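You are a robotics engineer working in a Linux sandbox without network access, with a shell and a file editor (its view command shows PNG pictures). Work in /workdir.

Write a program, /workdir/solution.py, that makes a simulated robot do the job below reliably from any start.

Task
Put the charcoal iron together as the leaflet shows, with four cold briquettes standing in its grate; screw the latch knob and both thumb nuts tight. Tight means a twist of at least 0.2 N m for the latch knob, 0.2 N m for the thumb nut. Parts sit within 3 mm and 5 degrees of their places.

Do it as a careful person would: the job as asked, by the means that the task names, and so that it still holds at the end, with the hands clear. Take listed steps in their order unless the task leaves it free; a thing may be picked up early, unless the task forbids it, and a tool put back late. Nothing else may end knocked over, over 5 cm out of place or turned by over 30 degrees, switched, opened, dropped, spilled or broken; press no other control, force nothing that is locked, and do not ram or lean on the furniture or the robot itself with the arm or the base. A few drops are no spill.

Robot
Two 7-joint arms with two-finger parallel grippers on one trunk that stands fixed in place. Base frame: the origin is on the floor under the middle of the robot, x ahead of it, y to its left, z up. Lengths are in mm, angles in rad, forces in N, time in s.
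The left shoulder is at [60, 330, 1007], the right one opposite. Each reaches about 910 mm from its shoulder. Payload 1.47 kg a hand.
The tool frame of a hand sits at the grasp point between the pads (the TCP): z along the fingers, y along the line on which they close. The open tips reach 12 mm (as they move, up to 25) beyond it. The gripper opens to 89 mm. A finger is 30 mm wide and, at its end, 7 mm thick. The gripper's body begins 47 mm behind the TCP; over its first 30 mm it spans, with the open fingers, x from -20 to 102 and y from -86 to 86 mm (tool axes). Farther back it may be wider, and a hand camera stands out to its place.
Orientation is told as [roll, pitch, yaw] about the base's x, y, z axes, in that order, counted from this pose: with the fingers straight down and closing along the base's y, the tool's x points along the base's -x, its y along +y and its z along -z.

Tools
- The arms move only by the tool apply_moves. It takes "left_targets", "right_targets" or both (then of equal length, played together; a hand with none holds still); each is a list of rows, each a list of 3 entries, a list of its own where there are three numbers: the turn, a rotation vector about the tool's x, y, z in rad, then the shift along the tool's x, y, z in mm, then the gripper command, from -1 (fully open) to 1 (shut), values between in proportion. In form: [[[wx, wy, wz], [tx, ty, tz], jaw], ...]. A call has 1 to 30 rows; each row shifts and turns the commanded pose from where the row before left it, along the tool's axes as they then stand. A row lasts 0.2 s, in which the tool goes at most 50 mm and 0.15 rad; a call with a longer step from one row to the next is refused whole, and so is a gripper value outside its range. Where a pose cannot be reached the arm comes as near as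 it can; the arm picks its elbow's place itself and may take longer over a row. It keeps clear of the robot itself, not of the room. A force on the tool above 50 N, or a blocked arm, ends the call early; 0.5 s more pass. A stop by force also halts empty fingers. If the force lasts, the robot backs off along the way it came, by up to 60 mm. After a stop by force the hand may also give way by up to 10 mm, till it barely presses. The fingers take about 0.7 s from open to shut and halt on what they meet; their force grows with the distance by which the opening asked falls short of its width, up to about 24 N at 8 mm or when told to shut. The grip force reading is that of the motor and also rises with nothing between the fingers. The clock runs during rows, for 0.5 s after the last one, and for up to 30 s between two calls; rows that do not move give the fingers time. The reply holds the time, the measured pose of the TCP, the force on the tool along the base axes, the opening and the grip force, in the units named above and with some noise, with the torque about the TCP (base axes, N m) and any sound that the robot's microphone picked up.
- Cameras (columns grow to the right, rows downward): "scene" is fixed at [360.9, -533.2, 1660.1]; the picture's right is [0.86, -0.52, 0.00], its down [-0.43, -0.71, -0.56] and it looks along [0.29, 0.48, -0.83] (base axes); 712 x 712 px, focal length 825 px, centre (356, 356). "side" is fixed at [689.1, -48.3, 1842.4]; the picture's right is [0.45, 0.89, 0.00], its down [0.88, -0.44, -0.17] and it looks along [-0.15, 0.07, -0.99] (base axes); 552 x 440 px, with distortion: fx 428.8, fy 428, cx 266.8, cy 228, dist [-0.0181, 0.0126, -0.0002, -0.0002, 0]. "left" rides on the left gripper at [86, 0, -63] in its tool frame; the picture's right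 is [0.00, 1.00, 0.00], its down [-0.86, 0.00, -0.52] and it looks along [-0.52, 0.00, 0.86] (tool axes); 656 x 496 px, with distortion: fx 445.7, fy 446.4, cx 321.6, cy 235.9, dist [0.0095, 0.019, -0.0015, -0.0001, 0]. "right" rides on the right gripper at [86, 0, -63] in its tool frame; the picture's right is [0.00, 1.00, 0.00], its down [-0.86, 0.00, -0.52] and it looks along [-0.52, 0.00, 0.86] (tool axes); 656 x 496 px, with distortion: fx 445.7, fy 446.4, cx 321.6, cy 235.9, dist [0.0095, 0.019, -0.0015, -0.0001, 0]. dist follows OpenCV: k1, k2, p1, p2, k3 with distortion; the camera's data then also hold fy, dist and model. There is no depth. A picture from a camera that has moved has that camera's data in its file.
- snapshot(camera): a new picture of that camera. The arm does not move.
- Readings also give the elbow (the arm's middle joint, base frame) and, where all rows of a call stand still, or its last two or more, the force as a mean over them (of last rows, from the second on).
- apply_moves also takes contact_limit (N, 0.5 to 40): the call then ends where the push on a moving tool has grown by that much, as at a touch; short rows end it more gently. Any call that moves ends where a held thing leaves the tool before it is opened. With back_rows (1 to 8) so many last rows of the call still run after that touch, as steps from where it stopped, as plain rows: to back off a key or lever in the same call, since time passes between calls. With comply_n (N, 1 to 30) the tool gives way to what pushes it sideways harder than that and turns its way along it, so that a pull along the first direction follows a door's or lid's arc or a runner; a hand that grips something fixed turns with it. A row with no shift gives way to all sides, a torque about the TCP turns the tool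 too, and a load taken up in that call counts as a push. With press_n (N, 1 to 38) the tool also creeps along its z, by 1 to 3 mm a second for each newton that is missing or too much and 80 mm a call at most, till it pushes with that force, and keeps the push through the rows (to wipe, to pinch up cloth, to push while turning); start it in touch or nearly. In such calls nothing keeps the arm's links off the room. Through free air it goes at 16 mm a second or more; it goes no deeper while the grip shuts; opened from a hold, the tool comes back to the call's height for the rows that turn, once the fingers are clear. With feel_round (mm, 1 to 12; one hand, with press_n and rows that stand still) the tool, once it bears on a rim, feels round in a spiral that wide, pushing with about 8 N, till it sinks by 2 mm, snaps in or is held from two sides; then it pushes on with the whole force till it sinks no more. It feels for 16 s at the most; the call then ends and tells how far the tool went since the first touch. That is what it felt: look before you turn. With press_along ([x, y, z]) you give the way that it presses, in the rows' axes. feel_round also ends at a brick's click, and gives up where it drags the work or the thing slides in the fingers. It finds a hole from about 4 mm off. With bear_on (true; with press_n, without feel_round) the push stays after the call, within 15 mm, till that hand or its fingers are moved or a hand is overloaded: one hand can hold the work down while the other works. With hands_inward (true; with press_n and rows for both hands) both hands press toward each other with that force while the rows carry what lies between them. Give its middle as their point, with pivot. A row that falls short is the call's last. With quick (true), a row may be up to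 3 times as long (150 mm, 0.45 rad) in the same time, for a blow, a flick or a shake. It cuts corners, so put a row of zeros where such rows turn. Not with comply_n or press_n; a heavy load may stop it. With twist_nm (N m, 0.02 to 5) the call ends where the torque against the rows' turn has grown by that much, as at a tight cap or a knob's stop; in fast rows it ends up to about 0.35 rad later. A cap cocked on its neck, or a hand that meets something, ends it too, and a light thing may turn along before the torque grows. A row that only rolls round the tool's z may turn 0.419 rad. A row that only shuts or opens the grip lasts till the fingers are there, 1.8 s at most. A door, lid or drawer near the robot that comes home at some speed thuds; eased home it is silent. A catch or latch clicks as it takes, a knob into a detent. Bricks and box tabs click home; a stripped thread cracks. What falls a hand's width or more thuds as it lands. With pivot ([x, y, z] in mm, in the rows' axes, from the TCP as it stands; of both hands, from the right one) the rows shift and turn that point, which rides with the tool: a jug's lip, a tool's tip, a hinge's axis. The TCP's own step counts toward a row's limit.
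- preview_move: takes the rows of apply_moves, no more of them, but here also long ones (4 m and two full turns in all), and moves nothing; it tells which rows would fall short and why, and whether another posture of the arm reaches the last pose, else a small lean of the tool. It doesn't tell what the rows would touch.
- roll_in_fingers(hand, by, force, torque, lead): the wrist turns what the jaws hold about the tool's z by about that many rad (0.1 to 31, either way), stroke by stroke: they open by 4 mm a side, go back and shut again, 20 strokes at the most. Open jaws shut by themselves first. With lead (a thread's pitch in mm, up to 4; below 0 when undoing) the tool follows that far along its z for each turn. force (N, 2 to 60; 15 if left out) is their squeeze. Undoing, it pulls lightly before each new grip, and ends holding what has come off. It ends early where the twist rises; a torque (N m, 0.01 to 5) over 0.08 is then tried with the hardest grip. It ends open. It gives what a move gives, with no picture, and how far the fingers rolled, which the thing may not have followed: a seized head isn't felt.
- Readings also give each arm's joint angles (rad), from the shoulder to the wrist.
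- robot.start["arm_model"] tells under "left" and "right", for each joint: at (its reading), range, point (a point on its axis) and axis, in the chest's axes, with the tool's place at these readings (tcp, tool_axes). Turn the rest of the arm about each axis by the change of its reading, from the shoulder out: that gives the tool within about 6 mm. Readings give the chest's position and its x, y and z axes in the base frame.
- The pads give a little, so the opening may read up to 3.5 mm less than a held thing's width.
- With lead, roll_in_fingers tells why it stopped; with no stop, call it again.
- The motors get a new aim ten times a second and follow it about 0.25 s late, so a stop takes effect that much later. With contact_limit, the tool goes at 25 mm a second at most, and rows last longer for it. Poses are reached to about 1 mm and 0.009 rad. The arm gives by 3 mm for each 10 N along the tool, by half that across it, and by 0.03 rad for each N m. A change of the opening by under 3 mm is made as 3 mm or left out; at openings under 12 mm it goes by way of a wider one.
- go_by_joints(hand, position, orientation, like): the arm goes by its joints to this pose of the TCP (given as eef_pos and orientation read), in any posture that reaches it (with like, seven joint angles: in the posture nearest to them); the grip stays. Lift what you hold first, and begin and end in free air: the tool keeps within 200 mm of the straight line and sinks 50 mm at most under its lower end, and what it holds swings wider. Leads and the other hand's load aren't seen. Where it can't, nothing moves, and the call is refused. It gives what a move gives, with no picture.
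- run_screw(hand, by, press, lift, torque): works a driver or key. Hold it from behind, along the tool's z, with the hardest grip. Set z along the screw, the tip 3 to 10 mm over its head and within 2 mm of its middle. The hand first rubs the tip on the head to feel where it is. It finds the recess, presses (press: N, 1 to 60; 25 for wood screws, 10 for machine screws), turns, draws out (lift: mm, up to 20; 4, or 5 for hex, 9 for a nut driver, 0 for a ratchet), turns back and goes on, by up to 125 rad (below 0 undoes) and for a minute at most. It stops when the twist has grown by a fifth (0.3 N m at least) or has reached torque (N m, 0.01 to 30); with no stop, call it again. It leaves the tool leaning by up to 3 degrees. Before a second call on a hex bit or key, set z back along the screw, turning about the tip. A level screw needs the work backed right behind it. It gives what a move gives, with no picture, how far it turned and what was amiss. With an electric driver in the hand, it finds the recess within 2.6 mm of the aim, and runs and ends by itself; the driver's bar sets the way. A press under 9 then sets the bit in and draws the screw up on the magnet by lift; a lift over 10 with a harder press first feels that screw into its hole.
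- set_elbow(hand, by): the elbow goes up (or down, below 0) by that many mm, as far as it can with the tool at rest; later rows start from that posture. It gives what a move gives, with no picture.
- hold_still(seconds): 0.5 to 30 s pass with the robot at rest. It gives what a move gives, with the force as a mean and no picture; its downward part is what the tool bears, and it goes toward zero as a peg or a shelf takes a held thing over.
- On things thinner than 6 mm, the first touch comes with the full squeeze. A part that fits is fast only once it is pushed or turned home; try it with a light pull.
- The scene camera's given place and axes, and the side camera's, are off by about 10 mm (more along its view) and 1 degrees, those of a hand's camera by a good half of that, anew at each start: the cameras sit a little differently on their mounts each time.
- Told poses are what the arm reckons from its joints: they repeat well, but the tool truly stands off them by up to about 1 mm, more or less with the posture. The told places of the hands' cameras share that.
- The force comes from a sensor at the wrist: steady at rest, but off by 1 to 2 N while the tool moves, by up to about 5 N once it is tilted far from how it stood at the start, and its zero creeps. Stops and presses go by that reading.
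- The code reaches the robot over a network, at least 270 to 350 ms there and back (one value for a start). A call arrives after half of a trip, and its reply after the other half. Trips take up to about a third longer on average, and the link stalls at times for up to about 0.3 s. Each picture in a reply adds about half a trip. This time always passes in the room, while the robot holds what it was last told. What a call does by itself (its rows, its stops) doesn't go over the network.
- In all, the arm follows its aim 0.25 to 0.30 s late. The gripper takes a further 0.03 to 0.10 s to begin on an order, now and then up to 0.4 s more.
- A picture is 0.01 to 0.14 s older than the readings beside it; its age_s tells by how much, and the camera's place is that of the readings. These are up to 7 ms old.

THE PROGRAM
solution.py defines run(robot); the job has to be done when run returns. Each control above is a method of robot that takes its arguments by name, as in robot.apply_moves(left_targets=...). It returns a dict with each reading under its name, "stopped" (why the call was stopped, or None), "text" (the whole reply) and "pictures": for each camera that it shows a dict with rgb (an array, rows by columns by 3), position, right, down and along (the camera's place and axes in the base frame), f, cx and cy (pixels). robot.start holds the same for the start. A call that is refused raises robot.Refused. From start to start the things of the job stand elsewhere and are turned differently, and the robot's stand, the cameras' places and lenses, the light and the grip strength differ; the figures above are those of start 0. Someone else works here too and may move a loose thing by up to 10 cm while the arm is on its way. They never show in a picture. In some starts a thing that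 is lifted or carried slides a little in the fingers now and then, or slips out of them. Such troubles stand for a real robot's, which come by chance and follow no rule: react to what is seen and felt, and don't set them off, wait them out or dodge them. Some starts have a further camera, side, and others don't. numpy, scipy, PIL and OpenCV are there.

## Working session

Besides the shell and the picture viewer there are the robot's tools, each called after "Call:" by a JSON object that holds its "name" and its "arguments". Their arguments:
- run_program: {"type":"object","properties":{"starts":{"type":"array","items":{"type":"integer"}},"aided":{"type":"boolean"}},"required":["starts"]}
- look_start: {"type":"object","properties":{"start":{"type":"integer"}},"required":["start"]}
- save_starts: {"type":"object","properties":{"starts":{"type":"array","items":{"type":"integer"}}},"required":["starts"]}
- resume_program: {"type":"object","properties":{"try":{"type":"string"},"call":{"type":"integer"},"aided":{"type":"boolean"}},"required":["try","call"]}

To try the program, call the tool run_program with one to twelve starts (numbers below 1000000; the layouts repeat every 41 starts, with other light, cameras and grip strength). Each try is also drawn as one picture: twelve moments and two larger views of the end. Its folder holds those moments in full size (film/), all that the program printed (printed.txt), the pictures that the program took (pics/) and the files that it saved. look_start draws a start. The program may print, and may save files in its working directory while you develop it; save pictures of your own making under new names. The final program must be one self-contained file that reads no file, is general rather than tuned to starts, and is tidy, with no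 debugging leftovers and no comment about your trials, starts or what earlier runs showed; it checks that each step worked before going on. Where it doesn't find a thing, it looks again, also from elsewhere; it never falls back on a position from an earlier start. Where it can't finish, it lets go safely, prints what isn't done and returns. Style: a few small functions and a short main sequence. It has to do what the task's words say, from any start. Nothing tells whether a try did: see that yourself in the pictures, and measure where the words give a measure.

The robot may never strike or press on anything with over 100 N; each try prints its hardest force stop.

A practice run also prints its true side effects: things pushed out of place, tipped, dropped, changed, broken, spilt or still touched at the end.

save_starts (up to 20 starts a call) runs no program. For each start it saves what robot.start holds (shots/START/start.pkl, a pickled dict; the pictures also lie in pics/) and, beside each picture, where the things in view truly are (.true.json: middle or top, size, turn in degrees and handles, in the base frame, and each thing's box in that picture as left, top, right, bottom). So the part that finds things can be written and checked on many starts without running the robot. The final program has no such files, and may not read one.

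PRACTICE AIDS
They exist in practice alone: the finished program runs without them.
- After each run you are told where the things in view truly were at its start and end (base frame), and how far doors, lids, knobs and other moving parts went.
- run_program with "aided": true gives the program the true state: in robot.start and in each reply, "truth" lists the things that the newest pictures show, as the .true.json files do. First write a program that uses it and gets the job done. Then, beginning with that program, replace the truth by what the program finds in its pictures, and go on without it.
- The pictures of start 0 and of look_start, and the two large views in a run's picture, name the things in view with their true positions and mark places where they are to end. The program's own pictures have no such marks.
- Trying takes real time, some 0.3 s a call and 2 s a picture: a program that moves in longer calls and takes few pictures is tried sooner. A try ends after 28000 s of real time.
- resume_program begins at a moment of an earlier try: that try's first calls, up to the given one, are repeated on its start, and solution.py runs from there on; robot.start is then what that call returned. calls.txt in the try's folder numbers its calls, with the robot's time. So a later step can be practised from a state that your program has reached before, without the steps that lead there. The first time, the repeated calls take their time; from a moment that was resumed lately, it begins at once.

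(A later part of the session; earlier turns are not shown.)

```bash
cd /workdir/dev/src; cat 1_geometry.py 2_models.py 3_vision.py
```

```text
"""Assembles the charcoal iron in the order of its leaflet.

Poses are 4 x 4 matrices in the base frame, lengths are in mm. Every part has a model made of
convex solids, which is fitted to the edges in the hand cameras' pictures and also serves to
plan grasps and paths that touch nothing else.
"""
import itertools
from collections import namedtuple
from functools import lru_cache

import cv2
import numpy as np
from numpy.linalg import inv, norm
from scipy.interpolate import CubicSpline
from scipy.spatial import ConvexHull
from scipy.spatial.transform import Rotation


class Setback(Exception):
    """A step did not work and may be tried again."""


# ---------------------------------------------------------------- geometry

def pose(shift=(0, 0, 0), turn=(0, 0, 0)):
    matrix = np.eye(4)
    matrix[:3, :3] = Rotation.from_rotvec(turn).as_matrix()
    matrix[:3, 3] = shift
    return matrix


def frame(axes, origin):
    return pose(origin, Rotation.from_matrix(np.transpose(axes)).as_rotvec())


def at(x=0.0, y=0.0, z=0.0):
    return pose((x, y, z))


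def spun(axis, degrees):
    return pose(turn=np.eye(3)["xyz".index(axis)] * np.radians(degrees))


def vector(matrix):
    """Shift and rotation vector of a pose."""
    return np.r_[matrix[:3, 3], Rotation.from_matrix(matrix[:3, :3]).as_rotvec()]


def moved(matrix, points):
    return points @ matrix[:3, :3].T + matrix[:3, 3]


def lean(matrix):
    """Degrees between a pose's z axis and the vertical."""
    return np.degrees(np.arccos(np.clip(matrix[2, 2], -1, 1)))


def heading(matrix):
    return np.degrees(np.arctan2(matrix[1, 0], matrix[0, 0]))


def ramp(value, low, high):
    return np.clip((value - low) / (high - low), 0, 1)


def circle(radius, x=0.0, y=0.0, corners=24):
    angle = np.arange(corners) * 2 * np.pi / corners
    return np.c_[x + radius * np.cos(angle), y + radius * np.sin(angle)]


def prism(outline, bottom, top):
    return np.array([(x, y, z) for x, y in outline for z in (bottom, top)])


def box(x0, x1, y0, y1, z0, z1):
    return np.array(list(itertools.product((x0, x1), (y0, y1), (z0, z1))), float)


def lathe(profile, x=0.0):
    return np.array([(*point, z) for radius, z in profile for point in circle(radius, x)])


def rounded(length, width, radius):
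    return np.concatenate([circle(radius, a * (length / 2 - radius), b * (width / 2 - radius))
                           for a in (1, -1) for b in (1, -1)])


def boat(stations, half_widths):
    x = np.linspace(stations[0], stations[-1], 20)
    y = CubicSpline(stations, half_widths)(x)
    return np.r_[np.c_[x, y], np.c_[x, -y]]


def skin(corners, spacing):
    """Points about that far apart on the surface of a convex solid."""
    points = []
    for triangle in corners[ConvexHull(corners).simplices]:
        steps = int(2 * np.ptp(triangle, axis=0).max() / spacing) + 1
        a, b = np.tril_indices(steps + 1)
        points.append(np.c_[steps - a, a - b, b] / steps @ triangle)
    points = np.concatenate(points)
    return np.r_[corners, points[np.unique(np.round(points / spacing), axis=0, return_index=True)[1]]]


BRASS, DARK, BROWN, STEEL, WOOD, PAPER = range(6)
EDGE = np.dtype([("point", float, 3), ("along", float, 3), ("faces", float, (2, 3)),
                 ("length", float), ("colour", int), ("solid", int)])


class Shape:
    """Convex solids as (colour, corners), with round holes as (radius, x, y, z, facing)."""

    def __init__(self, solids, holes=(), spacing=3.0):
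        hulls = [ConvexHull(corners) for _, corners in solids]
        planes = [np.unique(hull.equations.round(4), axis=0) for hull in hulls]
        self.planes = np.concatenate(planes)
        self.first = np.cumsum([0] + [len(p) for p in planes[:-1]])
        self.colours = np.array([colour for colour, _ in solids])
        self.solids = [hull.points[hull.vertices] for hull in hulls]
        self.corners = np.concatenate(self.solids)
        self.middle = (self.corners.min(0) + self.corners.max(0)) / 2
        self.radius = norm(self.corners - self.middle, axis=1).max()
        edges = np.array([(*edge, self.colours[k], k) for k, hull in enumerate(hulls)
                          for edge in self._hull_edges(hull, spacing)], EDGE)
        rims = [((x + radius * c, y + radius * s, z), (-s, c, 0), [(0, 0, facing)] * 2, radius / 2, 0, -1)
                for radius, x, y, z, facing in holes for c, s in circle(1, corners=12)]
        self.edges = np.r_[edges[~self._seams(edges)], np.array(rims, EDGE)]

    @staticmethod
    def _hull_edges(hull, spacing):
        for face, neighbours in enumerate(hull.neighbors):
            for k, other in enumerate(neighbours):
                normals = hull.equations[[face, other], :3]
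                if other > face and normals[0] @ normals[1] < 0.99999:
                    a, b = hull.points[np.delete(hull.simplices[face], k)]
                    length = norm(b - a)
                    count = max(1, round(length / spacing))
                    for i in range(count):
                        yield a + (b - a) * (i + 0.5) / count, (b - a) / length, normals, length / count

    def _seams(self, edges):
        """Which edges only mark where one solid runs on into another."""
        across = edges["faces"][:, 0] - edges["faces"][:, 1]
        across *= 0.3 / norm(across, axis=1, keepdims=True)
        inside = edges["point"] - 0.05 * edges["faces"].sum(1)
        foreign = np.arange(len(self.first)) != edges["solid"][:, None]
        return (((self.gaps(inside + across) < 0) | (self.gaps(inside - across) < 0)) & foreign).any(1)

    def gaps(self, points):
        """How far each point lies outside each solid, below 0 when inside."""
        return np.maximum.reduceat(points @ self.planes[:, :3].T + self.planes[:, 3], self.first, 1)

    def entries(self, eye, points, swell=-0.03):
        """Where the ray from the eye (0) to each point (1) enters each solid; inf for a miss."""
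        near = self.planes[:, :3] @ eye + self.planes[:, 3] - swell
        far = points @ self.planes[:, :3].T + self.planes[:, 3] - swell
        crossing = near / (near - far + 1e-12)
        enter = np.maximum.reduceat(np.where(far < near, crossing, 0), self.first, 1)
        leave = np.minimum.reduceat(np.where(far < near, 9, crossing), self.first, 1)
        return np.where(enter < leave, enter, np.inf)

    def seen_from(self, eye):
        """The edges that show from a point, and which of them are outlines."""
        edges = self.edges
        front = np.einsum("nij,nj->ni", edges["faces"], eye - edges["point"]) > 0
        sharp = (edges["faces"][:, 0] * edges["faces"][:, 1]).sum(1) < 0.75
        outline = front[:, 0] != front[:, 1]
        shown = outline | (front[:, 0] & (sharp | (edges["solid"] < 0)))
        shown[shown] = self.entries(eye, edges["point"][shown]).min(1) > 0.997
        return edges[shown], outline[shown]

# ---------------------------------------------------------------- the parts and the hand

CAMERA = pose((86.7, -0.7, -62.8), np.radians((-24.42, -24.42, 87.53)))
TABLE, BOARD_THICKNESS = 740.0, 12.0
RIM, LID_THICKNESS = 70.0, 3.0
NOSE_STUD, REAR_PIN, LID_STUDS, STUD_TOP = 89.0, -119.9, (-95.5, 34.5), 98.0
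RINGS = (-74.2, -38.2, 33.8, 69.8)


def stud(x, radius, bottom, top):
    return lathe([(radius, bottom), (radius, top - 1), (radius - 1, top)], x)


def board_shape():
    pegs = [lathe([(4, 0), (4, 12)]) + (x, -118, 0) for x in (-125, -65)]
    rails = [box(x - 5, x + 5, 22, 68, 0, 9) for x in (242, 338)]
    return Shape([(WOOD, box(-430, 430, -160, 160, -BOARD_THICKNESS, 0))] + [(BROWN, rest) for rest in pegs + rails], spacing=8)


def body_shape():
    stations = (-126.6, -50, 0, 50, 90, 123.7)
    widths = np.array((58.8, 62.8, 58.5, 44.1, 24.3, 1.9))
    width = CubicSpline(stations, widths)

    def wall(profile, side):
        return np.array([(x, side * (width(x) - inset), z) for x, z in profile for inset in (0, 5.55)])

    def block(*ends):
        return np.array([(x, side * width(x), z) for x in ends for side in (1, -1) for z in (8, RIM)])

    teeth = -99.5 + 16 * np.arange(11)
    profiles = [[(x - 8, 8), (x + 8, 8), (x - 8, 61), (x + 8, 61), (x - 2.25, RIM), (x + 2.25, RIM)] for x in teeth]
    profiles += [[(-114.1, 8), (-114.1, RIM), (-107.5, 8), (-107.5, 61)],
                 [(68.5, 8), (68.5, 61), (74.25, RIM), (90, RIM), (90, 8)], [(90, 8), (90, RIM), (106.5, 8), (106.5, RIM)]]
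    brass = [prism(boat((-127.7, *stations[1:-1], 124.5), widths + 1), 0, 10), block(-126.6, -114.1),
             block(106.5, 123.7), stud(NOSE_STUD, 4, 8, 85), stud(REAR_PIN, 3, RIM, 80)]
    return Shape([(BRASS, solid) for solid in brass + [wall(p, side) for p in profiles for side in (1, -1)]])


def lid_shape():
    plate = prism(boat((-127.1, -50, 0, 50, 90, 127.6), (60.4, 64, 59.8, 45.9, 26.5, 1.4)), 0, LID_THICKNESS)
    bead = prism(boat((-124.2, -50, 0, 50, 90, 121.4), (56.4, 60, 55.8, 41.9, 22.5, 0.3)), LID_THICKNESS, 3.3)
    solids = [(BRASS, plate), (BRASS, bead), (BRASS, lathe([(12, 3), (12, 16)], np.mean(LID_STUDS)))]
    for x in LID_STUDS:
        solids += [(BRASS, lathe([(8, 3), (8, 16)], x)), (STEEL, stud(x, 4, 16, STUD_TOP))]
    return Shape(solids, [(4.6, NOSE_STUD, 0, 3.4, 1), (3.8, REAR_PIN, 0, 3.4, 1)])


def grate_shape():
    plate = prism(boat((-93.4, -30, 20, 60, 93.5), (53.3, 55.6, 51.2, 40, 24.5)), 3, 8)
    solids = [plate, box(-13.7, 9.3, -5.7, 5.7, 8, 45.3)] + [lathe([(17, 8), (17, 13)], x) for x in RINGS]
    vents = [(4.9, -80.2 + 19 * k, side * (36 if k < 7 else 31), 8, 1) for k in range(8) for side in (1, -1)]
    return Shape([(DARK, solid) for solid in solids], vents + [(15.6, x, 0, 13, 1) for x in RINGS])


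def bar_shape(colour, length, width, corner, height):
    return Shape([(colour, prism(rounded(length, width, corner), 0, height))],
                 [(4.55, x, 0, z, facing) for x in (-65, 65) for z, facing in ((0, -1), (height, 1))])


def turned_shape(sections, bore, *ends):
    return Shape([(colour, lathe(profile)) for colour, profile in sections],
                 [(bore, 0, 0, z, 1 if z else -1) for z in ends], spacing=2.5)


SHAPES = {
    "board": board_shape(),
    "leaflet": Shape([(PAPER, moved(at(z=9.5) @ spun("x", -31), box(-210, 210, 0, 1, 0, 297)))], spacing=8),
    "body": body_shape(),
    "lid": lid_shape(),
    "grate": grate_shape(),
    "shield": bar_shape(STEEL, 160, 50, 18, 3),
    "handle": bar_shape(BROWN, 164, 28, 12, 22),
    "briquette": turned_shape([(DARK, [(12.6, 0), (13.6, 0.9), (14, 2), (14, 38), (13.6, 39.1), (12.6, 40)])], 3.5, 0, 40),
    "knob": turned_shape([(BRASS, [(8.6, 0), (8.6, 11.7), (4.7, 18)]),
                          (BROWN, [(4.7, 18), (13.8, 21), (13.8, 33), (4.7, 37)])], 4.2, 0),
    "pillar": turned_shape([(BRASS, [(9.9, 0), (9.9, 4.7), (7.8, 7.5)]), (BRASS, [(7.8, 37.5), (9.9, 40.3), (9.9, 45)]),
                            (BRASS, [(7.8, 7.5), (9.3, 15), (10, 22.5), (9.3, 30), (7.8, 37.5)])], 4.1, 0, 45),
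    "nut": turned_shape([(BRASS, [(7, 0), (7, 4.5)]), (BRASS, [(13.5, 4.5), (13.5, 14)])], 3.8, 0, 14),
}


def tip(width):
    """How far the finger tips reach beyond the TCP."""
    return np.sqrt(55 ** 2 - (width / 2 - 8.5) ** 2) - 29.7


def finger_solids(width):
    out, back = 55 - 0.15 * width, -63 - 0.16 * width
    linkage = [(x, y, z) for x in (-12, 12) for y, z in ((3, -37), (18, -37), (out, back), (out, -85), (0, -85))]
    solids = [box(-15.5, 15.5, 0, 7.5, -40, 0), box(-8, 8, 0, 14, -45, -12), np.array(linkage)]
    return [(solid + (0, width / 2, tip(width))) * (1, side, 1) for solid in solids for side in (1, -1)]


@lru_cache(None)
def fingers(width):
    return Shape([(DARK, solid) for solid in finger_solids(width)], spacing=50)


@lru_cache(None)
def hand_points(width):
    """Points all over the hand, its camera and the wrist, in the tool frame."""
    palm = np.r_[box(-24, 24, -50, 50, -50, -45), box(-37, 37, -50, 50, -150, -145)]
    camera = np.r_[moved(CAMERA, box(-13, 13, -9, 17, -30, -4)), box(30, 40, -10, 10, -128, -116)]
    solids = finger_solids(width) + [camera, box(-59, -30, -25, 25, -118, -81), palm, lathe([(42, -270), (42, -150)])]
    spacings = [3.5] * 4 + [6] * 4 + [8, 20]
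    return np.concatenate([skin(*pair) for pair in zip(solids, spacings)]).astype(np.float32)


class Thing:
    """A part, or another thing on the table, and where it is taken to be."""

    def __init__(self, kind, place):
        self.kind, self.shape, self.pose = kind, SHAPES[kind], place
        self.loose, self.step, self.done = kind not in ("board", "leaflet", "body"), None, False
        self._drawn = None, None

    def middle(self):
        return moved(self.pose, self.shape.middle)

    def tops(self):
        """The cells of a room that the thing covers, and its height in each."""
        if self._drawn[0] is not self.pose:
            cells = Room.cells(moved(self.pose, self.shape.corners))
            window = tuple(slice(axis.min(), axis.max() + 2) for axis in cells)
            x, y = np.mgrid[window]
            ground = moved(inv(self.pose), np.c_[x.ravel(), y.ravel(), 0 * x.ravel()] + Room.CORNER)
            eye = moved(inv(self.pose), self.middle() * (1, 1, 0) + (0, 0, 1e6))
            depths = [self.shape.entries(eye, part, 0).min(1) for part in np.array_split(ground, 20)]
            self._drawn = self.pose, (window, 1e6 * (1 - np.concatenate(depths).reshape(x.shape)))
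        return self._drawn[1]


class Room:
    """How high the table and the things on it stand, millimetre by millimetre."""
    CORNER, SIZE = np.array([0, -900, 0]), (1300, 1800)

    def __init__(self, table, things):
        self.table = table
        self.heights = {0: np.full(self.SIZE, table, np.float32)}
        for thing in things:
            window, tops = thing.tops()
            self.heights[0][window] = np.maximum(self.heights[0][window], tops[:self.SIZE[0] - window[0].start])

    @classmethod
    def cells(cls, points):
        return tuple(np.clip((points[..., k] - (cls.CORNER[k] - 0.5)).astype(np.int32), 0, cls.SIZE[k] - 2) for k in (0, 1))

    def height(self, points, margin=0):
        """The greatest height within a margin of each point."""
        if margin not in self.heights:
            disc = cv2.getStructuringElement(cv2.MORPH_ELLIPSE, (5, 5))
            self.heights[margin] = cv2.dilate(self.heights[0], disc, iterations=margin // 2)
        return self.heights[margin][self.cells(points)]

    def gaps(self, poses, points, margin):
        """For each pose, how far its points could sink before one comes within the margin of something."""
        gaps = []
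        for some in np.array_split(np.asarray(poses, np.float32).reshape(-1, 4, 4), np.size(poses) // 3200 + 1):
            placed = points.astype(np.float32) @ some[:, :3, :3].transpose(0, 2, 1) + some[:, None, :3, 3]
            gaps.append((placed[..., 2] - self.height(placed, margin)).min(1))
        return np.concatenate(gaps)



# ---------------------------------------------------------------- fitting models to pictures

WOOD_HUE = 0.19, 0.31
VIEW_SPREAD = np.array([0.1, 0.1, 0.1, 4e-4, 4e-4, 4e-4])
SIZE_SPREAD = 0.012
UNIT = 4096


def colour_maps(rgb, cast):
    """Contrast channels and each pixel's likeness to each material, in parts of UNIT; and the cast left on the wood."""
    smooth = cv2.GaussianBlur(rgb.astype(np.float32), (0, 0), 0.9)
    red, green, blue = np.log(smooth + 14).transpose(2, 0, 1)
    redness, yellowness = red - green - cast[0], green - blue - cast[1]
    dimness = np.percentile(green, 80) - green
    glare = ramp(smooth[..., 1], 232, 246) * ramp(redness, 0.06, 0.03)
    brass = np.maximum(ramp(yellowness - 0.9 * redness, 0.25, 0.4), 0.8 * glare)
    dark = ramp(dimness, 0.55, 0.9) * ramp(yellowness, 0.36, 0.22)
    brown = ramp(redness - 0.55 * yellowness, 0.06, 0.13) * ramp(redness, 0.13, 0.2)
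    steel = ramp(yellowness, 0.14, 0.07) * ramp(redness, -0.08, -0.04) * (1 - dark)
    wood = ramp(yellowness, 0.17, 0.24) * (1 - brass) * (1 - brown) * (1 - dark)
    paper = ramp(dimness, 0.3, 0.1) * ramp(yellowness, 0.25, 0.18)
    contrast = np.dstack([(smooth.mean(2) / 255) ** 0.7, 1.5 * redness, 0.7 * yellowness])
    cast = [np.median(np.r_[hue[wood > 0.5] - usual, 0]) for hue, usual in zip((redness, yellowness), WOOD_HUE)]
    return (UNIT * contrast).astype(np.int16), (UNIT * np.stack([brass, dark, brown, steel, wood, paper])).astype(np.int16), cast


def sample(image, pixels):
    pixels = np.ascontiguousarray(pixels, np.float32)
    return cv2.remap(image, pixels, None, cv2.INTER_LINEAR, borderMode=cv2.BORDER_REPLICATE) / np.float32(UNIT)


class View:
    """One picture of a hand camera."""

    def __init__(self, arm, picture):
        self.arm, self.joints, self.width = arm, arm.joints, arm.width
        self.focal = np.array([picture["f"], picture.get("fy", picture["f"])])
        self.centre = np.array([picture["cx"], picture["cy"]])
        lens = np.c_[np.r_[np.diag(self.focal), [[0, 0]]], [*self.centre, 1]]
        rgb = cv2.undistort(picture["rgb"], lens, np.array(picture.get("dist", np.zeros(5)), float))
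        self.size = np.array(rgb.shape[1::-1])
        arm.cast = arm.cast or colour_maps(rgb, (0, 0))[2]
        self.contrast, self.materials, _ = colour_maps(rgb, arm.cast)
        self.told = frame([picture["right"], picture["down"], picture["along"]], picture["position"])
        self.update()

    def update(self):
        """Works the arm's present calibration into the poses of tool and camera."""
        self.tool = self.arm.correction(self.joints) @ self.told @ inv(CAMERA)
        self.pose = self.tool @ self.arm.camera()
        self.fingers = fingers(round(self.width)), self.tool

    def project(self, local):
        return local[..., :2] / np.maximum(local[..., 2:], 1) * self.focal + self.centre

    def shows(self, points, screens):
        """Which points lie in the picture, clear of the fingers and of (shape, pose) screens."""
        local = moved(inv(self.pose), points)
        pixels = self.project(local)
        shown = (local[:, 2] > 45) & (pixels > 9).all(1) & (pixels < self.size - 9).all(1)
        eye = self.pose[:3, 3]
        depths = norm(points - eye, axis=1)
        rays = (points - eye) / depths[:, None]
        for shape, place in (self.fingers, *screens):
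            toward = moved(place, shape.middle) - eye
            close = shown & ((rays @ toward) ** 2 > toward @ toward - (shape.radius + 2) ** 2)
            if close.any():
                back = inv(place)
                entries = shape.entries(moved(back, eye), moved(back, points[close]), 0.7).min(1)
                shown[close] = (1 - entries) * depths[close] < 2.5
        return shown

    def uncovered(self, screens):
        """The pixels that show neither the fingers nor one of the screens."""
        mask = np.pad(np.full(self.size[::-1] - 20, UNIT, np.int16), 10)
        for shape, place in (self.fingers, *screens):
            for solid in shape.solids:
                points = moved(inv(self.pose) @ place, solid)
                if points[:, 2].max() > 45:
                    pixels = np.clip(self.project(points), -9000, 9000).astype(np.int32)
                    cv2.fillConvexPoly(mask, cv2.convexHull(pixels), 0)
        return cv2.erode(mask, np.ones((5, 5)))

    def contours(self, shape, place, screens):
        """Visible edges, their points as the camera has them, outward normals and lengths in pixels."""
        local = inv(self.pose) @ place
        edges, outline = shape.seen_from(inv(local)[:3, 3])
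        shown = self.shows(moved(place, edges["point"]), screens)
        edges, outline = edges[shown], outline[shown]
        points = moved(local, edges["point"])
        pixels = self.project(points)
        along = self.project(points + 0.1 * edges["along"] @ local[:3, :3].T) - pixels
        outward = self.project(points + 0.1 * edges["faces"].sum(1) @ local[:3, :3].T) - pixels
        scale = norm(along, axis=1) + 1e-9
        normals = np.c_[-along[:, 1], along[:, 0]] / scale[:, None]
        normals *= np.where((normals * outward).sum(1) < 0, -1, 1)[:, None]
        return np.where(outline, edges["colour"], -1), points, normals, 10 * scale * edges["length"]

    def responses(self, colours, pixels, normals, blur):
        """For each edge at each of its pixels: the contrast across it, and how well the colours suit."""
        pixels, normals = pixels.astype(np.float32), normals[:, None].astype(np.float32)
        strength = norm(sample(self.contrast, pixels + blur * normals) - sample(self.contrast, pixels - blur * normals), axis=2)
        fitting = np.full_like(strength, 0.55)
        for colour in set(colours) - {-1}:
            inside, outside = (sample(self.materials[colour], (pixels + step * normals)[colours == colour]) for step in (-3, 3))
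            fitting[colours == colour] = (0.3 + 0.7 * inside) * (1 - 0.6 * outside)
        return strength, fitting

    def match(self, shape, place, screens, reach):
        """For each visible edge: its point, normal, offset to the edge found, weight and length."""
        colours, points, normals, lengths = self.contours(shape, place, screens)
        if not len(points):
            return points, normals, lengths, lengths, lengths
        lines = self.project(points)[:, None] + normals[:, None] * np.arange(-reach - 1, reach + 2)[:, None]
        strength, fitting = self.responses(colours, lines, normals, 1)
        before, here, after = strength[:, :-2], strength[:, 1:-1], strength[:, 2:]
        steps = np.arange(-reach, reach + 1)
        merit = (here >= np.maximum(before, after)) * here / (here + 0.08) * fitting[:, 1:-1]
        best = np.arange(len(points)), (merit * np.exp(-0.5 * (steps / reach) ** 2)).argmax(1)
        bend = np.minimum(before[best] + after[best] - 2 * here[best], -1e-6)
        offsets = steps[best[1]] + np.clip(0.5 * (before[best] - after[best]) / bend, -0.5, 0.5)
        weights = ramp(here[best], 0.015, 0.06) * (merit[best] > 0) * ramp(fitting[:, 1:-1][best], 0, 0.6)
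        return points, normals, offsets, weights, np.minimum(lengths, 12)

    def equations(self, shape, place, screens, reach, size_spread=0.0):
        """Normal equations of the edge offsets for a small move of the shape in the camera's frame.

        A shape whose size is in doubt may seem nearer or further than it is.
        """
        points, normals, offsets, weights, lengths = self.match(shape, place, screens, reach)
        outward = (normals * (self.project(points) - self.centre)).sum(1)
        slope = np.c_[normals * self.focal, -outward] / points[:, 2:]
        rows = np.c_[slope, np.cross(points, slope)]
        weights = weights * lengths / 25 / (1 + (offsets / (0.3 * reach)) ** 2) * min(1, 4 / reach)
        matrix = rows.T @ (rows * weights[:, None])
        nearer = size_spread * np.r_[moved(inv(self.pose) @ place, shape.middle), 0, 0, 0]
        trust = inv(np.eye(6) + matrix @ (np.diag(VIEW_SPREAD ** 2) + np.outer(nearer, nearer)))
        return trust @ matrix, trust @ rows.T @ (weights * offsets)


def adjoint(matrix):
    """Carries a small move, as shift and turn, out of a pose's own frame."""
    turn = matrix[:3, :3]
    return np.block([[turn, np.cross(matrix[:3, 3], turn.T).T], [np.zeros((3, 3)), turn]])


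def spreads(across, up, tilt, turn):
    """Standard deviations of a pose, from millimetres and degrees."""
    return np.r_[across, across, up, np.radians([tilt, tilt, turn])]


def fit(shape, place, views, screens, reaches, spread, axes=np.eye(4)):
    """The pose near a given one that suits the views best; the spread is told along the axes."""
    centre = at(*moved(place, shape.middle)) @ pose(turn=vector(axes)[3:])
    start = inv(centre) @ place
    change = np.zeros(6)
    for reach in reaches:
        matrix, side = np.diag(spread ** -2.0), -change / spread ** 2
        for view in views:
            lever = adjoint(inv(view.pose) @ centre @ at(*change[:3]))
            rows, offsets = view.equations(shape, place, screens, reach, SIZE_SPREAD)
            matrix, side = matrix + lever.T @ rows @ lever, side + lever.T @ offsets
        step = np.linalg.solve(matrix, side)
        change = np.r_[change[:3] + step[:3], vector(pose(turn=step[3:]) @ pose(turn=change[3:]))[3:]]
        place = centre @ pose(change[:3], change[3:]) @ start
    return place


def support(shape, place, views, screens):
    """The share of the shape's visible edges that the views bear out."""
    found, expected = 0, 40
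    for view in views:
        _, _, offsets, weights, lengths = view.match(shape, place, screens, 3)
        found += (weights * np.exp(-0.5 * (offsets / 1.1) ** 2)) @ lengths
        expected += lengths.sum()
    return found / expected


def screens_for(things, *left_out):
    return [(thing.shape, thing.pose) for thing in things if thing not in left_out]


def calibrate(arms, things, views, reaches):
    """Fits the cameras' mounts, the joints' offsets and the poses of the things all together."""
    spread = np.r_[np.tile(np.r_[[5] * 3, [0.01] * 3, [0.004] * 6], len(arms)), np.tile(spreads(30, 30, 3, 10), len(things))]
    for reach in reaches:
        matrix, side = np.diag(spread ** -2.0), np.zeros(len(spread))
        side[:12 * len(arms)] = -np.concatenate([arm.calibration for arm in arms]) / spread[:12 * len(arms)] ** 2
        for view, (k, thing) in itertools.product(views, enumerate(things)):
            rows, offsets = view.equations(thing.shape, thing.pose, screens_for(things, thing), reach)
            _, pivots, axes = (array[0] for array in view.arm.chain(view.joints))
            twists = np.c_[np.cross(pivots, axes), axes][:6].T
            lever = np.c_[-np.eye(6), -adjoint(inv(view.pose)) @ twists, adjoint(inv(view.pose) @ thing.pose)]
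            used = np.r_[12 * arms.index(view.arm) + np.arange(12), 12 * len(arms) + 6 * k + np.arange(6)]
            matrix[np.ix_(used, used)] += lever.T @ rows @ lever
            side[used] += lever.T @ offsets
        steps = np.linalg.solve(matrix, side)
        for arm, step in zip(arms, steps[:12 * len(arms)].reshape(-1, 12)):
            arm.calibration += step
        for thing, step in zip(things, steps[12 * len(arms):].reshape(-1, 6)):
            thing.pose = thing.pose @ pose(step[:3], step[3:])
        for view in views:
            view.update()
```

```bash
cd /workdir/dev/src; cat 4_finding.py 5_arm.py
```

```text
# ---------------------------------------------------------------- finding things

CELL = 4
GRID = np.stack(np.mgrid[150:1000:CELL, -780:700:CELL], -1).astype(float)
ROUND_PARTS = {"briquette": 4, "knob": 1, "pillar": 2, "nut": 2}
TWO_ENDED = "briquette", "pillar", "shield", "handle"
SLICES = {"board": (WOOD, -1, 0), "body": (BRASS, 40, 40), "lid": (BRASS, 1, 3), "grate": (DARK, 6, 8),
          "shield": (STEEL, 1, 12), "handle": (BROWN, 11, 15), "briquette": (DARK, 20, 3),
          "knob": (BROWN, 27, 6), "pillar": (BRASS, 22, 3), "nut": (BRASS, 7, 3)}


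def top_view(views, material, level, screens):
    """How much each cell of the grid, at that height, looks like the material."""
    points = np.dstack([GRID, np.full(GRID.shape[:2], level)])
    total, count = np.full(GRID.shape[:2], 0.1), 1.5
    for view in views:
        pixels = view.project(moved(inv(view.pose), points))
        shown = sample(view.uncovered(screens), pixels)
        total, count = total + shown * sample(view.materials[material], pixels), count + shown
    return (total / count).astype(np.float32)


@lru_cache(None)
def template(kind, tilt):
    """Weights on the grid for the rim of a slice through the part, against the ground around it."""
    (material, height, _), shape = SLICES[kind], SHAPES[kind]
    reach = int(shape.radius / CELL) + 6
    x, y = np.mgrid[-reach:reach + 1, -reach:reach + 1] * CELL
    points = moved(at(z=height) @ spun("y", -tilt), np.c_[x.ravel(), y.ravel(), 0 * x.ravel()])
    gaps = shape.gaps(points)[:, shape.colours == material].min(1).reshape(x.shape)
    inside = (gaps < 0) & (cv2.distanceTransform((gaps < 0).astype(np.uint8), cv2.DIST_L2, 3) < 7)
    around = (gaps > 3) & (gaps < 13)
    return (inside / inside.sum() - around / around.sum()).astype(np.float32)


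def likely_places(kind, views, level, screens, count):
    """Level poses where a slice through the part suits the top view best."""
    material, height, above = SLICES[kind]
    shape, seen = SHAPES[kind], top_view(views, material, level + above, screens)
    attitudes = [(0, yaw) for yaw in np.arange(0, 180 if kind == "board" else 360, 450 / shape.radius)]
    if kind in ROUND_PARTS:
        attitudes = [(0, 0)] + [(90, yaw) for yaw in range(0, 180, 30)]
    turns, scores = [spun("z", yaw) @ spun("y", tilt) @ at(z=-height) for tilt, yaw in attitudes], []
    for tilt, yaw in attitudes:
        plain = template(kind, tilt)
        turn = cv2.getRotationMatrix2D((len(plain) // 2, len(plain) // 2), yaw, 1)
        scores.append(cv2.filter2D(seen, -1, cv2.warpAffine(plain, turn, plain.shape)))
    best, which = np.max(scores, 0), np.argmax(scores, 0)
    peaks = np.argwhere((best == cv2.dilate(best, np.ones((7, 7)))) & (best > 0.12))
    peaks = sorted(map(tuple, peaks), key=lambda peak: -best[peak])[:count]
    return [at(*GRID[peak], level + above) @ turns[which[peak]] for peak in peaks]


def nearest_views(point, views, screens, count):
    """The closest views that show a point."""
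    showing = [view for view in views if view.shows(point[None], screens)[0]]
    return sorted(showing, key=lambda view: norm(view.pose[:3, 3] - point))[:count]


def variants(kind, place):
    """Poses to try at a likely place: the ways a round part stands, leans or lies, or small turns."""
    if kind not in ROUND_PARTS:
        return [place @ spun("z", yaw) for yaw in range(-6, 7, 2)]
    pivot, tilts = at(z=SLICES[kind][1]), [(0, 360), (30, 60), (60, 45), (90, 20)] + [(180, 360)] * (kind == "nut")
    return [at(*(place @ pivot)[:3, 3]) @ spun("z", yaw) @ spun("y", tilt) @ inv(pivot)
            for tilt, step in tilts for yaw in range(0, 360, step)]


def scan(kind, place, views, screens, room):
    """Slides a pose over the ground to where its edges best meet those of the views. Gives the score and the pose."""
    shape, shifts = SHAPES[kind], np.mgrid[-20:21:2, -20:21:2, :1].reshape(3, -1).T.astype(np.float32)
    if kind in ROUND_PARTS:
        corners = moved(place, shape.corners[::3])[:, None] + shifts
        shifts[:, 2] = (room.height(corners) - corners[..., 2]).max(0)
    scores, expected = 0 * shifts[:, 0], 40
    for view in views:
        contours = view.contours(shape, place, screens)
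        colours, points, normals, lengths = (array[::len(array) // 50 + 1] for array in contours)
        if len(points):
            strength, fitting = view.responses(colours, view.project(points[:, None] + shifts @ view.pose[:3, :3]), normals, 2)
            scores, expected = scores + lengths @ (strength / (strength + 0.08) * fitting), expected + lengths.sum()
    return scores.max() / expected, at(*shifts[scores.argmax()]) @ place


def best_fit(kind, place, views, screens, room):
    """The pose near a likely place that the views bear out best, and its support."""
    shape = SHAPES[kind]
    scanned = sorted((scan(kind, guess, views, screens, room) for guess in variants(kind, place)), key=lambda pair: -pair[0])
    fitted = [fit(shape, guess, views, screens, (9, 7, 5, 4, 3, 3), spreads(5, 4, 12, 12)) for _, guess in scanned[:4]]
    return max(((support(shape, guess, views, screens), guess) for guess in fitted), key=lambda pair: pair[0])


def settled(kind, place, views, screens, room):
    """Sets a part that nearly stands upright or lies flat exactly so; others stay as they were fitted."""
    shape, is_round = SHAPES[kind], kind in ROUND_PARTS
    if kind in TWO_ENDED and place[2, 2] < 0:
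        place = place @ upended(shape)
    if lean(place) < (25 if is_round else 3):
        attitude = spun("z", heading(place))
    elif is_round and lean(place) > 165:
        attitude = spun("y", 180)
    elif is_round and abs(lean(place) - 90) < 6:
        attitude = spun("z", heading(place @ spun("y", -90))) @ spun("y", 90)
    else:
        return place
    level = at(*moved(place, shape.middle)) @ attitude @ at(*-shape.middle)
    gap = room.gaps(level, shape.corners, 0)[0]
    level = at(z=-gap) @ level if abs(gap) < 3 and kind != "grate" else level
    level = fit(shape, level, views, screens, (5, 4, 3), spreads(2, 0.1, 0.05, 2))
    leans = 12 < lean(place) < 25 and support(shape, place, views, screens) > support(shape, level, views, screens) + 0.04
    return place if leans else level


def upended(shape):
    return at(*shape.middle) @ spun("y", 180) @ at(*-shape.middle)


def candidates(kind, count, views, others, room, hunches=()):
    """Up to so many places apart from one another that look like the part, as (support, pose), best first."""
    shape, screens = SHAPES[kind], screens_for(others)
    level = room.table + BOARD_THICKNESS
    covering = screens_for(thing for thing in others if thing.kind != "board")
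    rated, apart = [], []
    for place in [*hunches, *likely_places(kind, views, level, covering, 2 * count + 3)]:
        near = nearest_views(moved(place, shape.middle) + (0, 0, 10), views, screens, 5)
        if len(near) > 1:
            quality, place = best_fit(kind, place, near, screens, room)
            rated.append((quality, settled(kind, place, near, screens, room)))
    for quality, place in sorted(rated, key=lambda pair: -pair[0]):
        if all(norm(moved(place, shape.middle) - moved(other, shape.middle)) > 18 for _, other in apart):
            apart.append((quality, place))
    return apart[:count]


def leaflet_place(board, views, screens):
    """Where the leaflet stands behind the board."""
    shape, foot = SHAPES["leaflet"], board @ at(0, 225, -BOARD_THICKNESS)
    guesses = [foot @ at(x, y) @ spun("z", yaw) for x in (-30, 0, 30) for y in range(-40, 41, 16) for yaw in (-8, -3, 3, 8)]
    views = sorted(views, key=lambda view: -len(view.contours(shape, foot, screens)[0]))[:4]
    guesses = [fit(shape, guess, views, screens, (20, 12, 8, 4), spreads(20, 1, 0.2, 5)) for guess in guesses]
    return max(guesses, key=lambda guess: support(shape, guess, views, screens))
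# ---------------------------------------------------------------- the arms

FULL_WIDTH = 88.8
DOWNWARD = spun("y", 180)
STILL = [0, 0, 0]


def hand_pose(yaw, tilt=0.0):
    """The tool turned about the vertical, then tilted so that its camera rises."""
    return spun("z", yaw) @ DOWNWARD @ spun("y", tilt)


def headroom(tools, points, room):
    """How far the tool must rise from each pose to be clear of everything around."""
    return np.maximum(50, 15 - room.gaps(tools, points, 20))


class Arm:
    """An arm with its calibration. The robot's own poses are called told, all others are true.

    Its wrist keeps out of the barred balls, where the other arm stands and rests.
    """

    def __init__(self, robot, name):
        self.robot, self.name = robot, name
        model = robot.start["arm_model"][name]
        chest = frame(robot.start["chest axes"], robot.start["chest position"])
        self.pivots, self.axes = moved(chest, np.array(model["point"])), np.array(model["axis"]) @ chest[:3, :3].T
        self.axes /= norm(self.axes, axis=1, keepdims=True)
        self.zero, self.zero_tool = np.array(model["at"]), chest @ frame(model["tool_axes"], model["tcp"])
        self.low, self.high = np.array(model["range"]).T
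        self.side = np.sign(self.pivots[0, 1])
        self.rest = at(300, 480 * self.side, 1090) @ hand_pose(-90 * self.side)
        self.barred = [(point * (1, -1, 1), 240) for point in (self.pivots[0], self.rest[:3, 3] + (0, 0, 100))]
        self.calibration, self.cast = np.zeros(12), None
        self.load = self.grasp = self.taken = None
        self.tried = []
        self.read(robot.start)
        self.aim, self.opening = self.told, self.width

    def chain(self, joints):
        """For rows of joint angles: the tool's pose, and each joint's pivot and axis."""
        joints = np.atleast_2d(joints)
        link, pivots, axes = np.tile(np.eye(4), (len(joints), 1, 1)), [], []
        for angle, pivot, axis in zip((joints - self.zero).T[..., None, None], self.pivots, self.axes):
            pivots.append(link[:, :3, :3] @ pivot + link[:, :3, 3])
            axes.append(link[:, :3, :3] @ axis)
            cross = np.cross(np.eye(3), axis)
            link[:, :3, :3] = link[:, :3, :3] @ (np.eye(3) + np.sin(angle) * cross + (1 - np.cos(angle)) * cross @ cross)
            link[:, :3, 3] = pivots[-1] - link[:, :3, :3] @ pivot
        return link @ self.zero_tool, np.stack(pivots, 1), np.stack(axes, 1)

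    def correction(self, joints):
        """What makes a told pose true, given the calibrated offsets of the first six joints."""
        told, true = self.chain([joints, joints + np.r_[self.calibration[6:], 0]])[0]
        return true @ inv(told)

    def camera(self):
        return CAMERA @ pose(self.calibration[:3], self.calibration[3:6])

    def solve(self, targets, joints, rounds=14):
        """Joint angles for the targets near the given ones, and how awkward they are (inf: out of reach)."""
        joints = np.array(np.broadcast_to(joints, (len(targets), 7)))
        for remaining in range(rounds, 0, -1):
            tools, pivots, axes = self.chain(joints)
            turns = Rotation.from_matrix(targets[:, :3, :3] @ tools[:, :3, :3].transpose(0, 2, 1)).as_rotvec()
            error = np.c_[(targets - tools)[:, :3, 3] / 300, turns][..., None]
            columns = np.concatenate([np.cross(axes, tools[:, None, :3, 3] - pivots) / 300, axes], 2)
            rows = columns.transpose(0, 2, 1)
            cramped = np.maximum(self.low + 0.45 - joints, 0) - np.maximum(joints - self.high + 0.45, 0)
            step = (cramped - 0.2 * joints * (0, 0, 1, 0, 1, 0, 0))[..., None] * (remaining > 5)
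            step = (step + columns @ np.linalg.solve(rows @ columns + 1e-3 * np.eye(6), error - rows @ step))[..., 0]
            joints += step / np.maximum(1, np.abs(step).max(1, keepdims=True) / 0.6)
            joints = np.clip(joints, self.low + 0.12, self.high - 0.12)
        twist = np.abs(joints[:, [2, 4]])
        cost = twist.sum(1) + 4 * ramp(joints[:, 3], 1.0, 0.55) + 2 * ramp(np.abs(joints[:, 6]), 2.4, 3)
        fine = (300 * norm(error, axis=(1, 2)) < 1.5) & (joints[:, 3] > 0.55) & (twist < 1.3).all(1)
        for point, radius in self.barred:
            fine &= norm(pivots[:, 4] - point, axis=1) > radius
        return joints, np.where(fine, cost, np.inf)

    def postures(self, targets, room):
        """The easiest posture for each target that keeps the forearm off the room, and its cost."""
        away = targets[:, :3, 3] - 245 * targets[:, :3, 2] - self.pivots[0]
        seeds = np.tile([0, 0.2, 0, 1.7, 0, 1.3, 0], (3, len(targets), 1))
        seeds[..., 0] = np.arctan2(away[:, 1], away[:, 0]) * self.axes[0, 2]
        seeds[..., 6] = [[-2], [0], [2]]
        joints, cost = self.solve(np.tile(targets, (3, 1, 1)), seeds.reshape(-1, 7), 22)
        pivots = self.chain(joints)[1]
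        forearm = np.linspace(pivots[:, 3], pivots[:, 4], 8)
        cost[(forearm[..., 2] - room.height(forearm, 50)).min(0) < 70] = np.inf
        best = cost.reshape(3, -1).argmin(0) * len(targets) + np.arange(len(targets))
        return joints[best], cost[best]

    def effort(self, tools, heights, room):
        """How awkward it is to reach each pose and to rise from it by its height."""
        joints, cost = self.postures(tools, room)
        raised = tools.copy()
        raised[:, 2, 3] += heights
        return np.maximum(cost, self.solve(raised, joints)[1])

    def repetition(self, tools):
        """For each pose, a cost for how often about the same one has been tried in this step."""
        return sum(5 * (norm((tools - tried) * (40, 40, 40, 1), axis=(-2, -1)) < 20) for tried in self.tried)

    def read(self, reply):
        turn = Rotation.from_euler("xyz", reply[f"{self.name}_orientation"]).as_rotvec()
        self.told = pose(reply[f"{self.name}_eef_pos"], turn) @ DOWNWARD
        self.joints, self.width = np.array(reply[f"{self.name}_joint angles"]), reply[f"{self.name}_width"]
        self.force, self.torque = np.array(reply[f"{self.name}_ft_force"]), np.array(reply[f"{self.name}_torque"])

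    def tool(self):
        return self.correction(self.joints) @ self.told

    def aimed(self):
        return self.correction(self.joints) @ self.aim

    def finish(self, reply, aim):
        """Takes in a reply. Tells whether the call ran to its end and reached its aim."""
        self.read(reply)
        miss = np.inf if reply["stopped"] else norm(vector(inv(aim) @ self.told) * (1, 1, 1, 60, 60, 60))
        self.aim = aim if miss < 2.5 else self.told
        if self.load and self.width < GRIPS[self.load.kind][0] - 6:
            raise Setback(f"the {self.load.kind} slipped out")
        return miss < 5

    def play(self, steps, **options):
        """Runs rows given as (step of the tool, opening)."""
        for first in range(0, len(steps), 30):
            aim, rows = self.aim, []
            for step, self.opening in steps[first:first + 30]:
                aim, change = aim @ step, vector(step)
                rows.append([change[3:].tolist(), change[:3].tolist(), max(-1.0, 1 - 2 * self.opening / FULL_WIDTH)])
            if not self.finish(self.robot.apply_moves(**{f"{self.name}_targets": rows}, **options), aim):
                return False
        return True

    def steps_to(self, target, stride=30):
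        told = inv(self.correction(self.solve(target[None], self.joints, 4)[0][0])) @ target
        change = vector(inv(self.aim) @ told)
        turn = 0.4 if norm(change[3:5]) < 1e-3 and norm(change[:3]) < 1e-3 else 0.14
        count = int(max(norm(change[:3]) / stride, norm(change[3:]) / turn)) + 1
        way = [pose(*np.split(change * k / count, 2)) for k in range(count + 1)]
        return [(inv(a) @ b, self.opening) for a, b in zip(way, way[1:])]

    def move(self, target, stride=30, **options):
        return self.play(self.steps_to(target, stride), **options)

    def press(self, seconds, **options):
        """Pushes straight down by feel."""
        self.play([(np.eye(4), self.opening)] * round(5 * seconds), press_along=(-self.told[2, :3]).tolist(), **options)
        self.aim = self.told

    def grip(self, width):
        self.play([(np.eye(4), width)] * 2)

    def outline(self):
        """Points on the hand and on what it holds, in the tool frame."""
        points = hand_points(round(max(self.width, self.opening)))
        return np.r_[points, moved(inv(self.grasp), self.load.shape.edges["point"])] if self.load else points

    def raised(self, joints, height):
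        """A posture that much higher, drawn in toward the shoulder as far as the reach demands."""
        tool = self.chain(joints)[0][0]
        inward = (self.pivots[0] - tool[:3, 3]) * (1, 1, 0)
        targets = [pose(inward / norm(inward) * pull + (0, 0, height)) @ tool for pull in (0, 25, 50, 90, 140)]
        found, cost = self.solve(np.array(targets), joints)
        return found[cost.argmin() if np.isfinite(cost.min()) else -1]

    def travel(self, target, joints, room):
        """Goes by the joints to a pose, as low as the things on the way allow."""
        for height in (0, 40, 90, 160, 240):
            corners = [self.raised(end, height) for end in (self.joints, joints) if height]
            way = [self.joints, *corners, joints]
            tools = self.chain(np.concatenate([np.linspace(a, b, 25) for a, b in zip(way, way[1:])]))[0]
            gaps = room.gaps(tools, self.outline(), 16)
            if gaps.min() > min(10, gaps[0] - 3) and gaps[25 if corners else 0:].min() > 10:
                for corner in corners:
                    self.swing(corner)
                return self.swing(joints, inv(self.correction(joints)) @ target)
        raise Setback(f"the {self.name} arm has no free way")

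    def swing(self, joints, told=None, longest=2.0):
        """Follows the straight line in joint space, in pieces that the robot accepts."""
        if np.abs(joints - self.joints).max() > longest:
            self.swing((joints + self.joints) / 2, None, longest)
            return self.swing(joints, told, longest)
        told = self.chain(joints)[0][0] if told is None else told
        angles = Rotation.from_matrix((told @ DOWNWARD)[:3, :3]).as_euler("xyz")
        try:
            reply = self.robot.go_by_joints(hand=self.name, position=told[:3, 3].tolist(),
                                            orientation=angles.tolist(), like=joints.tolist())
        except self.robot.Refused as refusal:
            span = np.abs(joints - self.joints).max()
            if span < 0.3:
                self.barred.append((self.chain(joints)[1][0, 4], 110))
                raise Setback(f"the {self.name} arm was refused a move: {refusal}") from None
            return self.swing(joints, told, 0.8 * span)
        if not self.finish(reply, told):
            raise Setback(f"the {self.name} arm did not arrive: {reply['stopped']}")

    def visit(self, target, room, height=0):
        """Goes to a pose, or to that height over it in a posture from which the way down is easy."""
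        ends = np.array([at(z=height) @ target, target])
        joints, above = self.solve(ends[[0, 0]], self.postures(ends, room)[0])
        below = self.solve(ends[[1, 1]], joints)[1]
        cost = above + np.minimum(below, 20)
        if np.isinf(cost.min()):
            raise Setback(f"the {self.name} arm cannot reach its aim")
        self.travel(ends[0], joints[cost.argmin()], room)

    def hover(self, tool, room):
        """Goes to where a straight way down leads to the pose."""
        self.tried.append(tool)
        self.visit(tool, room, headroom(tool, self.outline(), room)[0])

    def withdraw(self, room):
        self.move(at(z=headroom(self.tool(), self.outline(), room)[0]) @ self.aimed(), stride=12)

    def snap(self):
        self.read(self.robot.hold_still(seconds=0.5))
        return View(self, self.robot.snapshot(camera=self.name)["pictures"][self.name])

    def viewpoint(self, point, yaw, tilt, distance, room):
        """The free and reachable way to look at a point that comes nearest to the one asked for."""
        changes = list(itertools.product((0, 20, -20, 45, -45, 80, -80, 130, -130), (0, 15, -15, 30), (0, 50, 100)))
        cameras = [hand_pose(yaw + turn, tilt + tip_up) @ CAMERA for turn, tip_up, _ in changes]
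        for camera, (_, _, further) in zip(cameras, changes):
            camera[:3, 3] = point - (distance + further) * camera[:3, 2]
        tools = np.array(cameras) @ inv(CAMERA)
        joints, cost = self.postures(tools, room)
        cost += np.abs(changes) @ (1 / 25, 1 / 15, 1 / 40) + np.where(room.gaps(tools, self.outline(), 20) < 20, np.inf, 0)
        return cost.min(), tools[cost.argmin()], joints[cost.argmin()]
```

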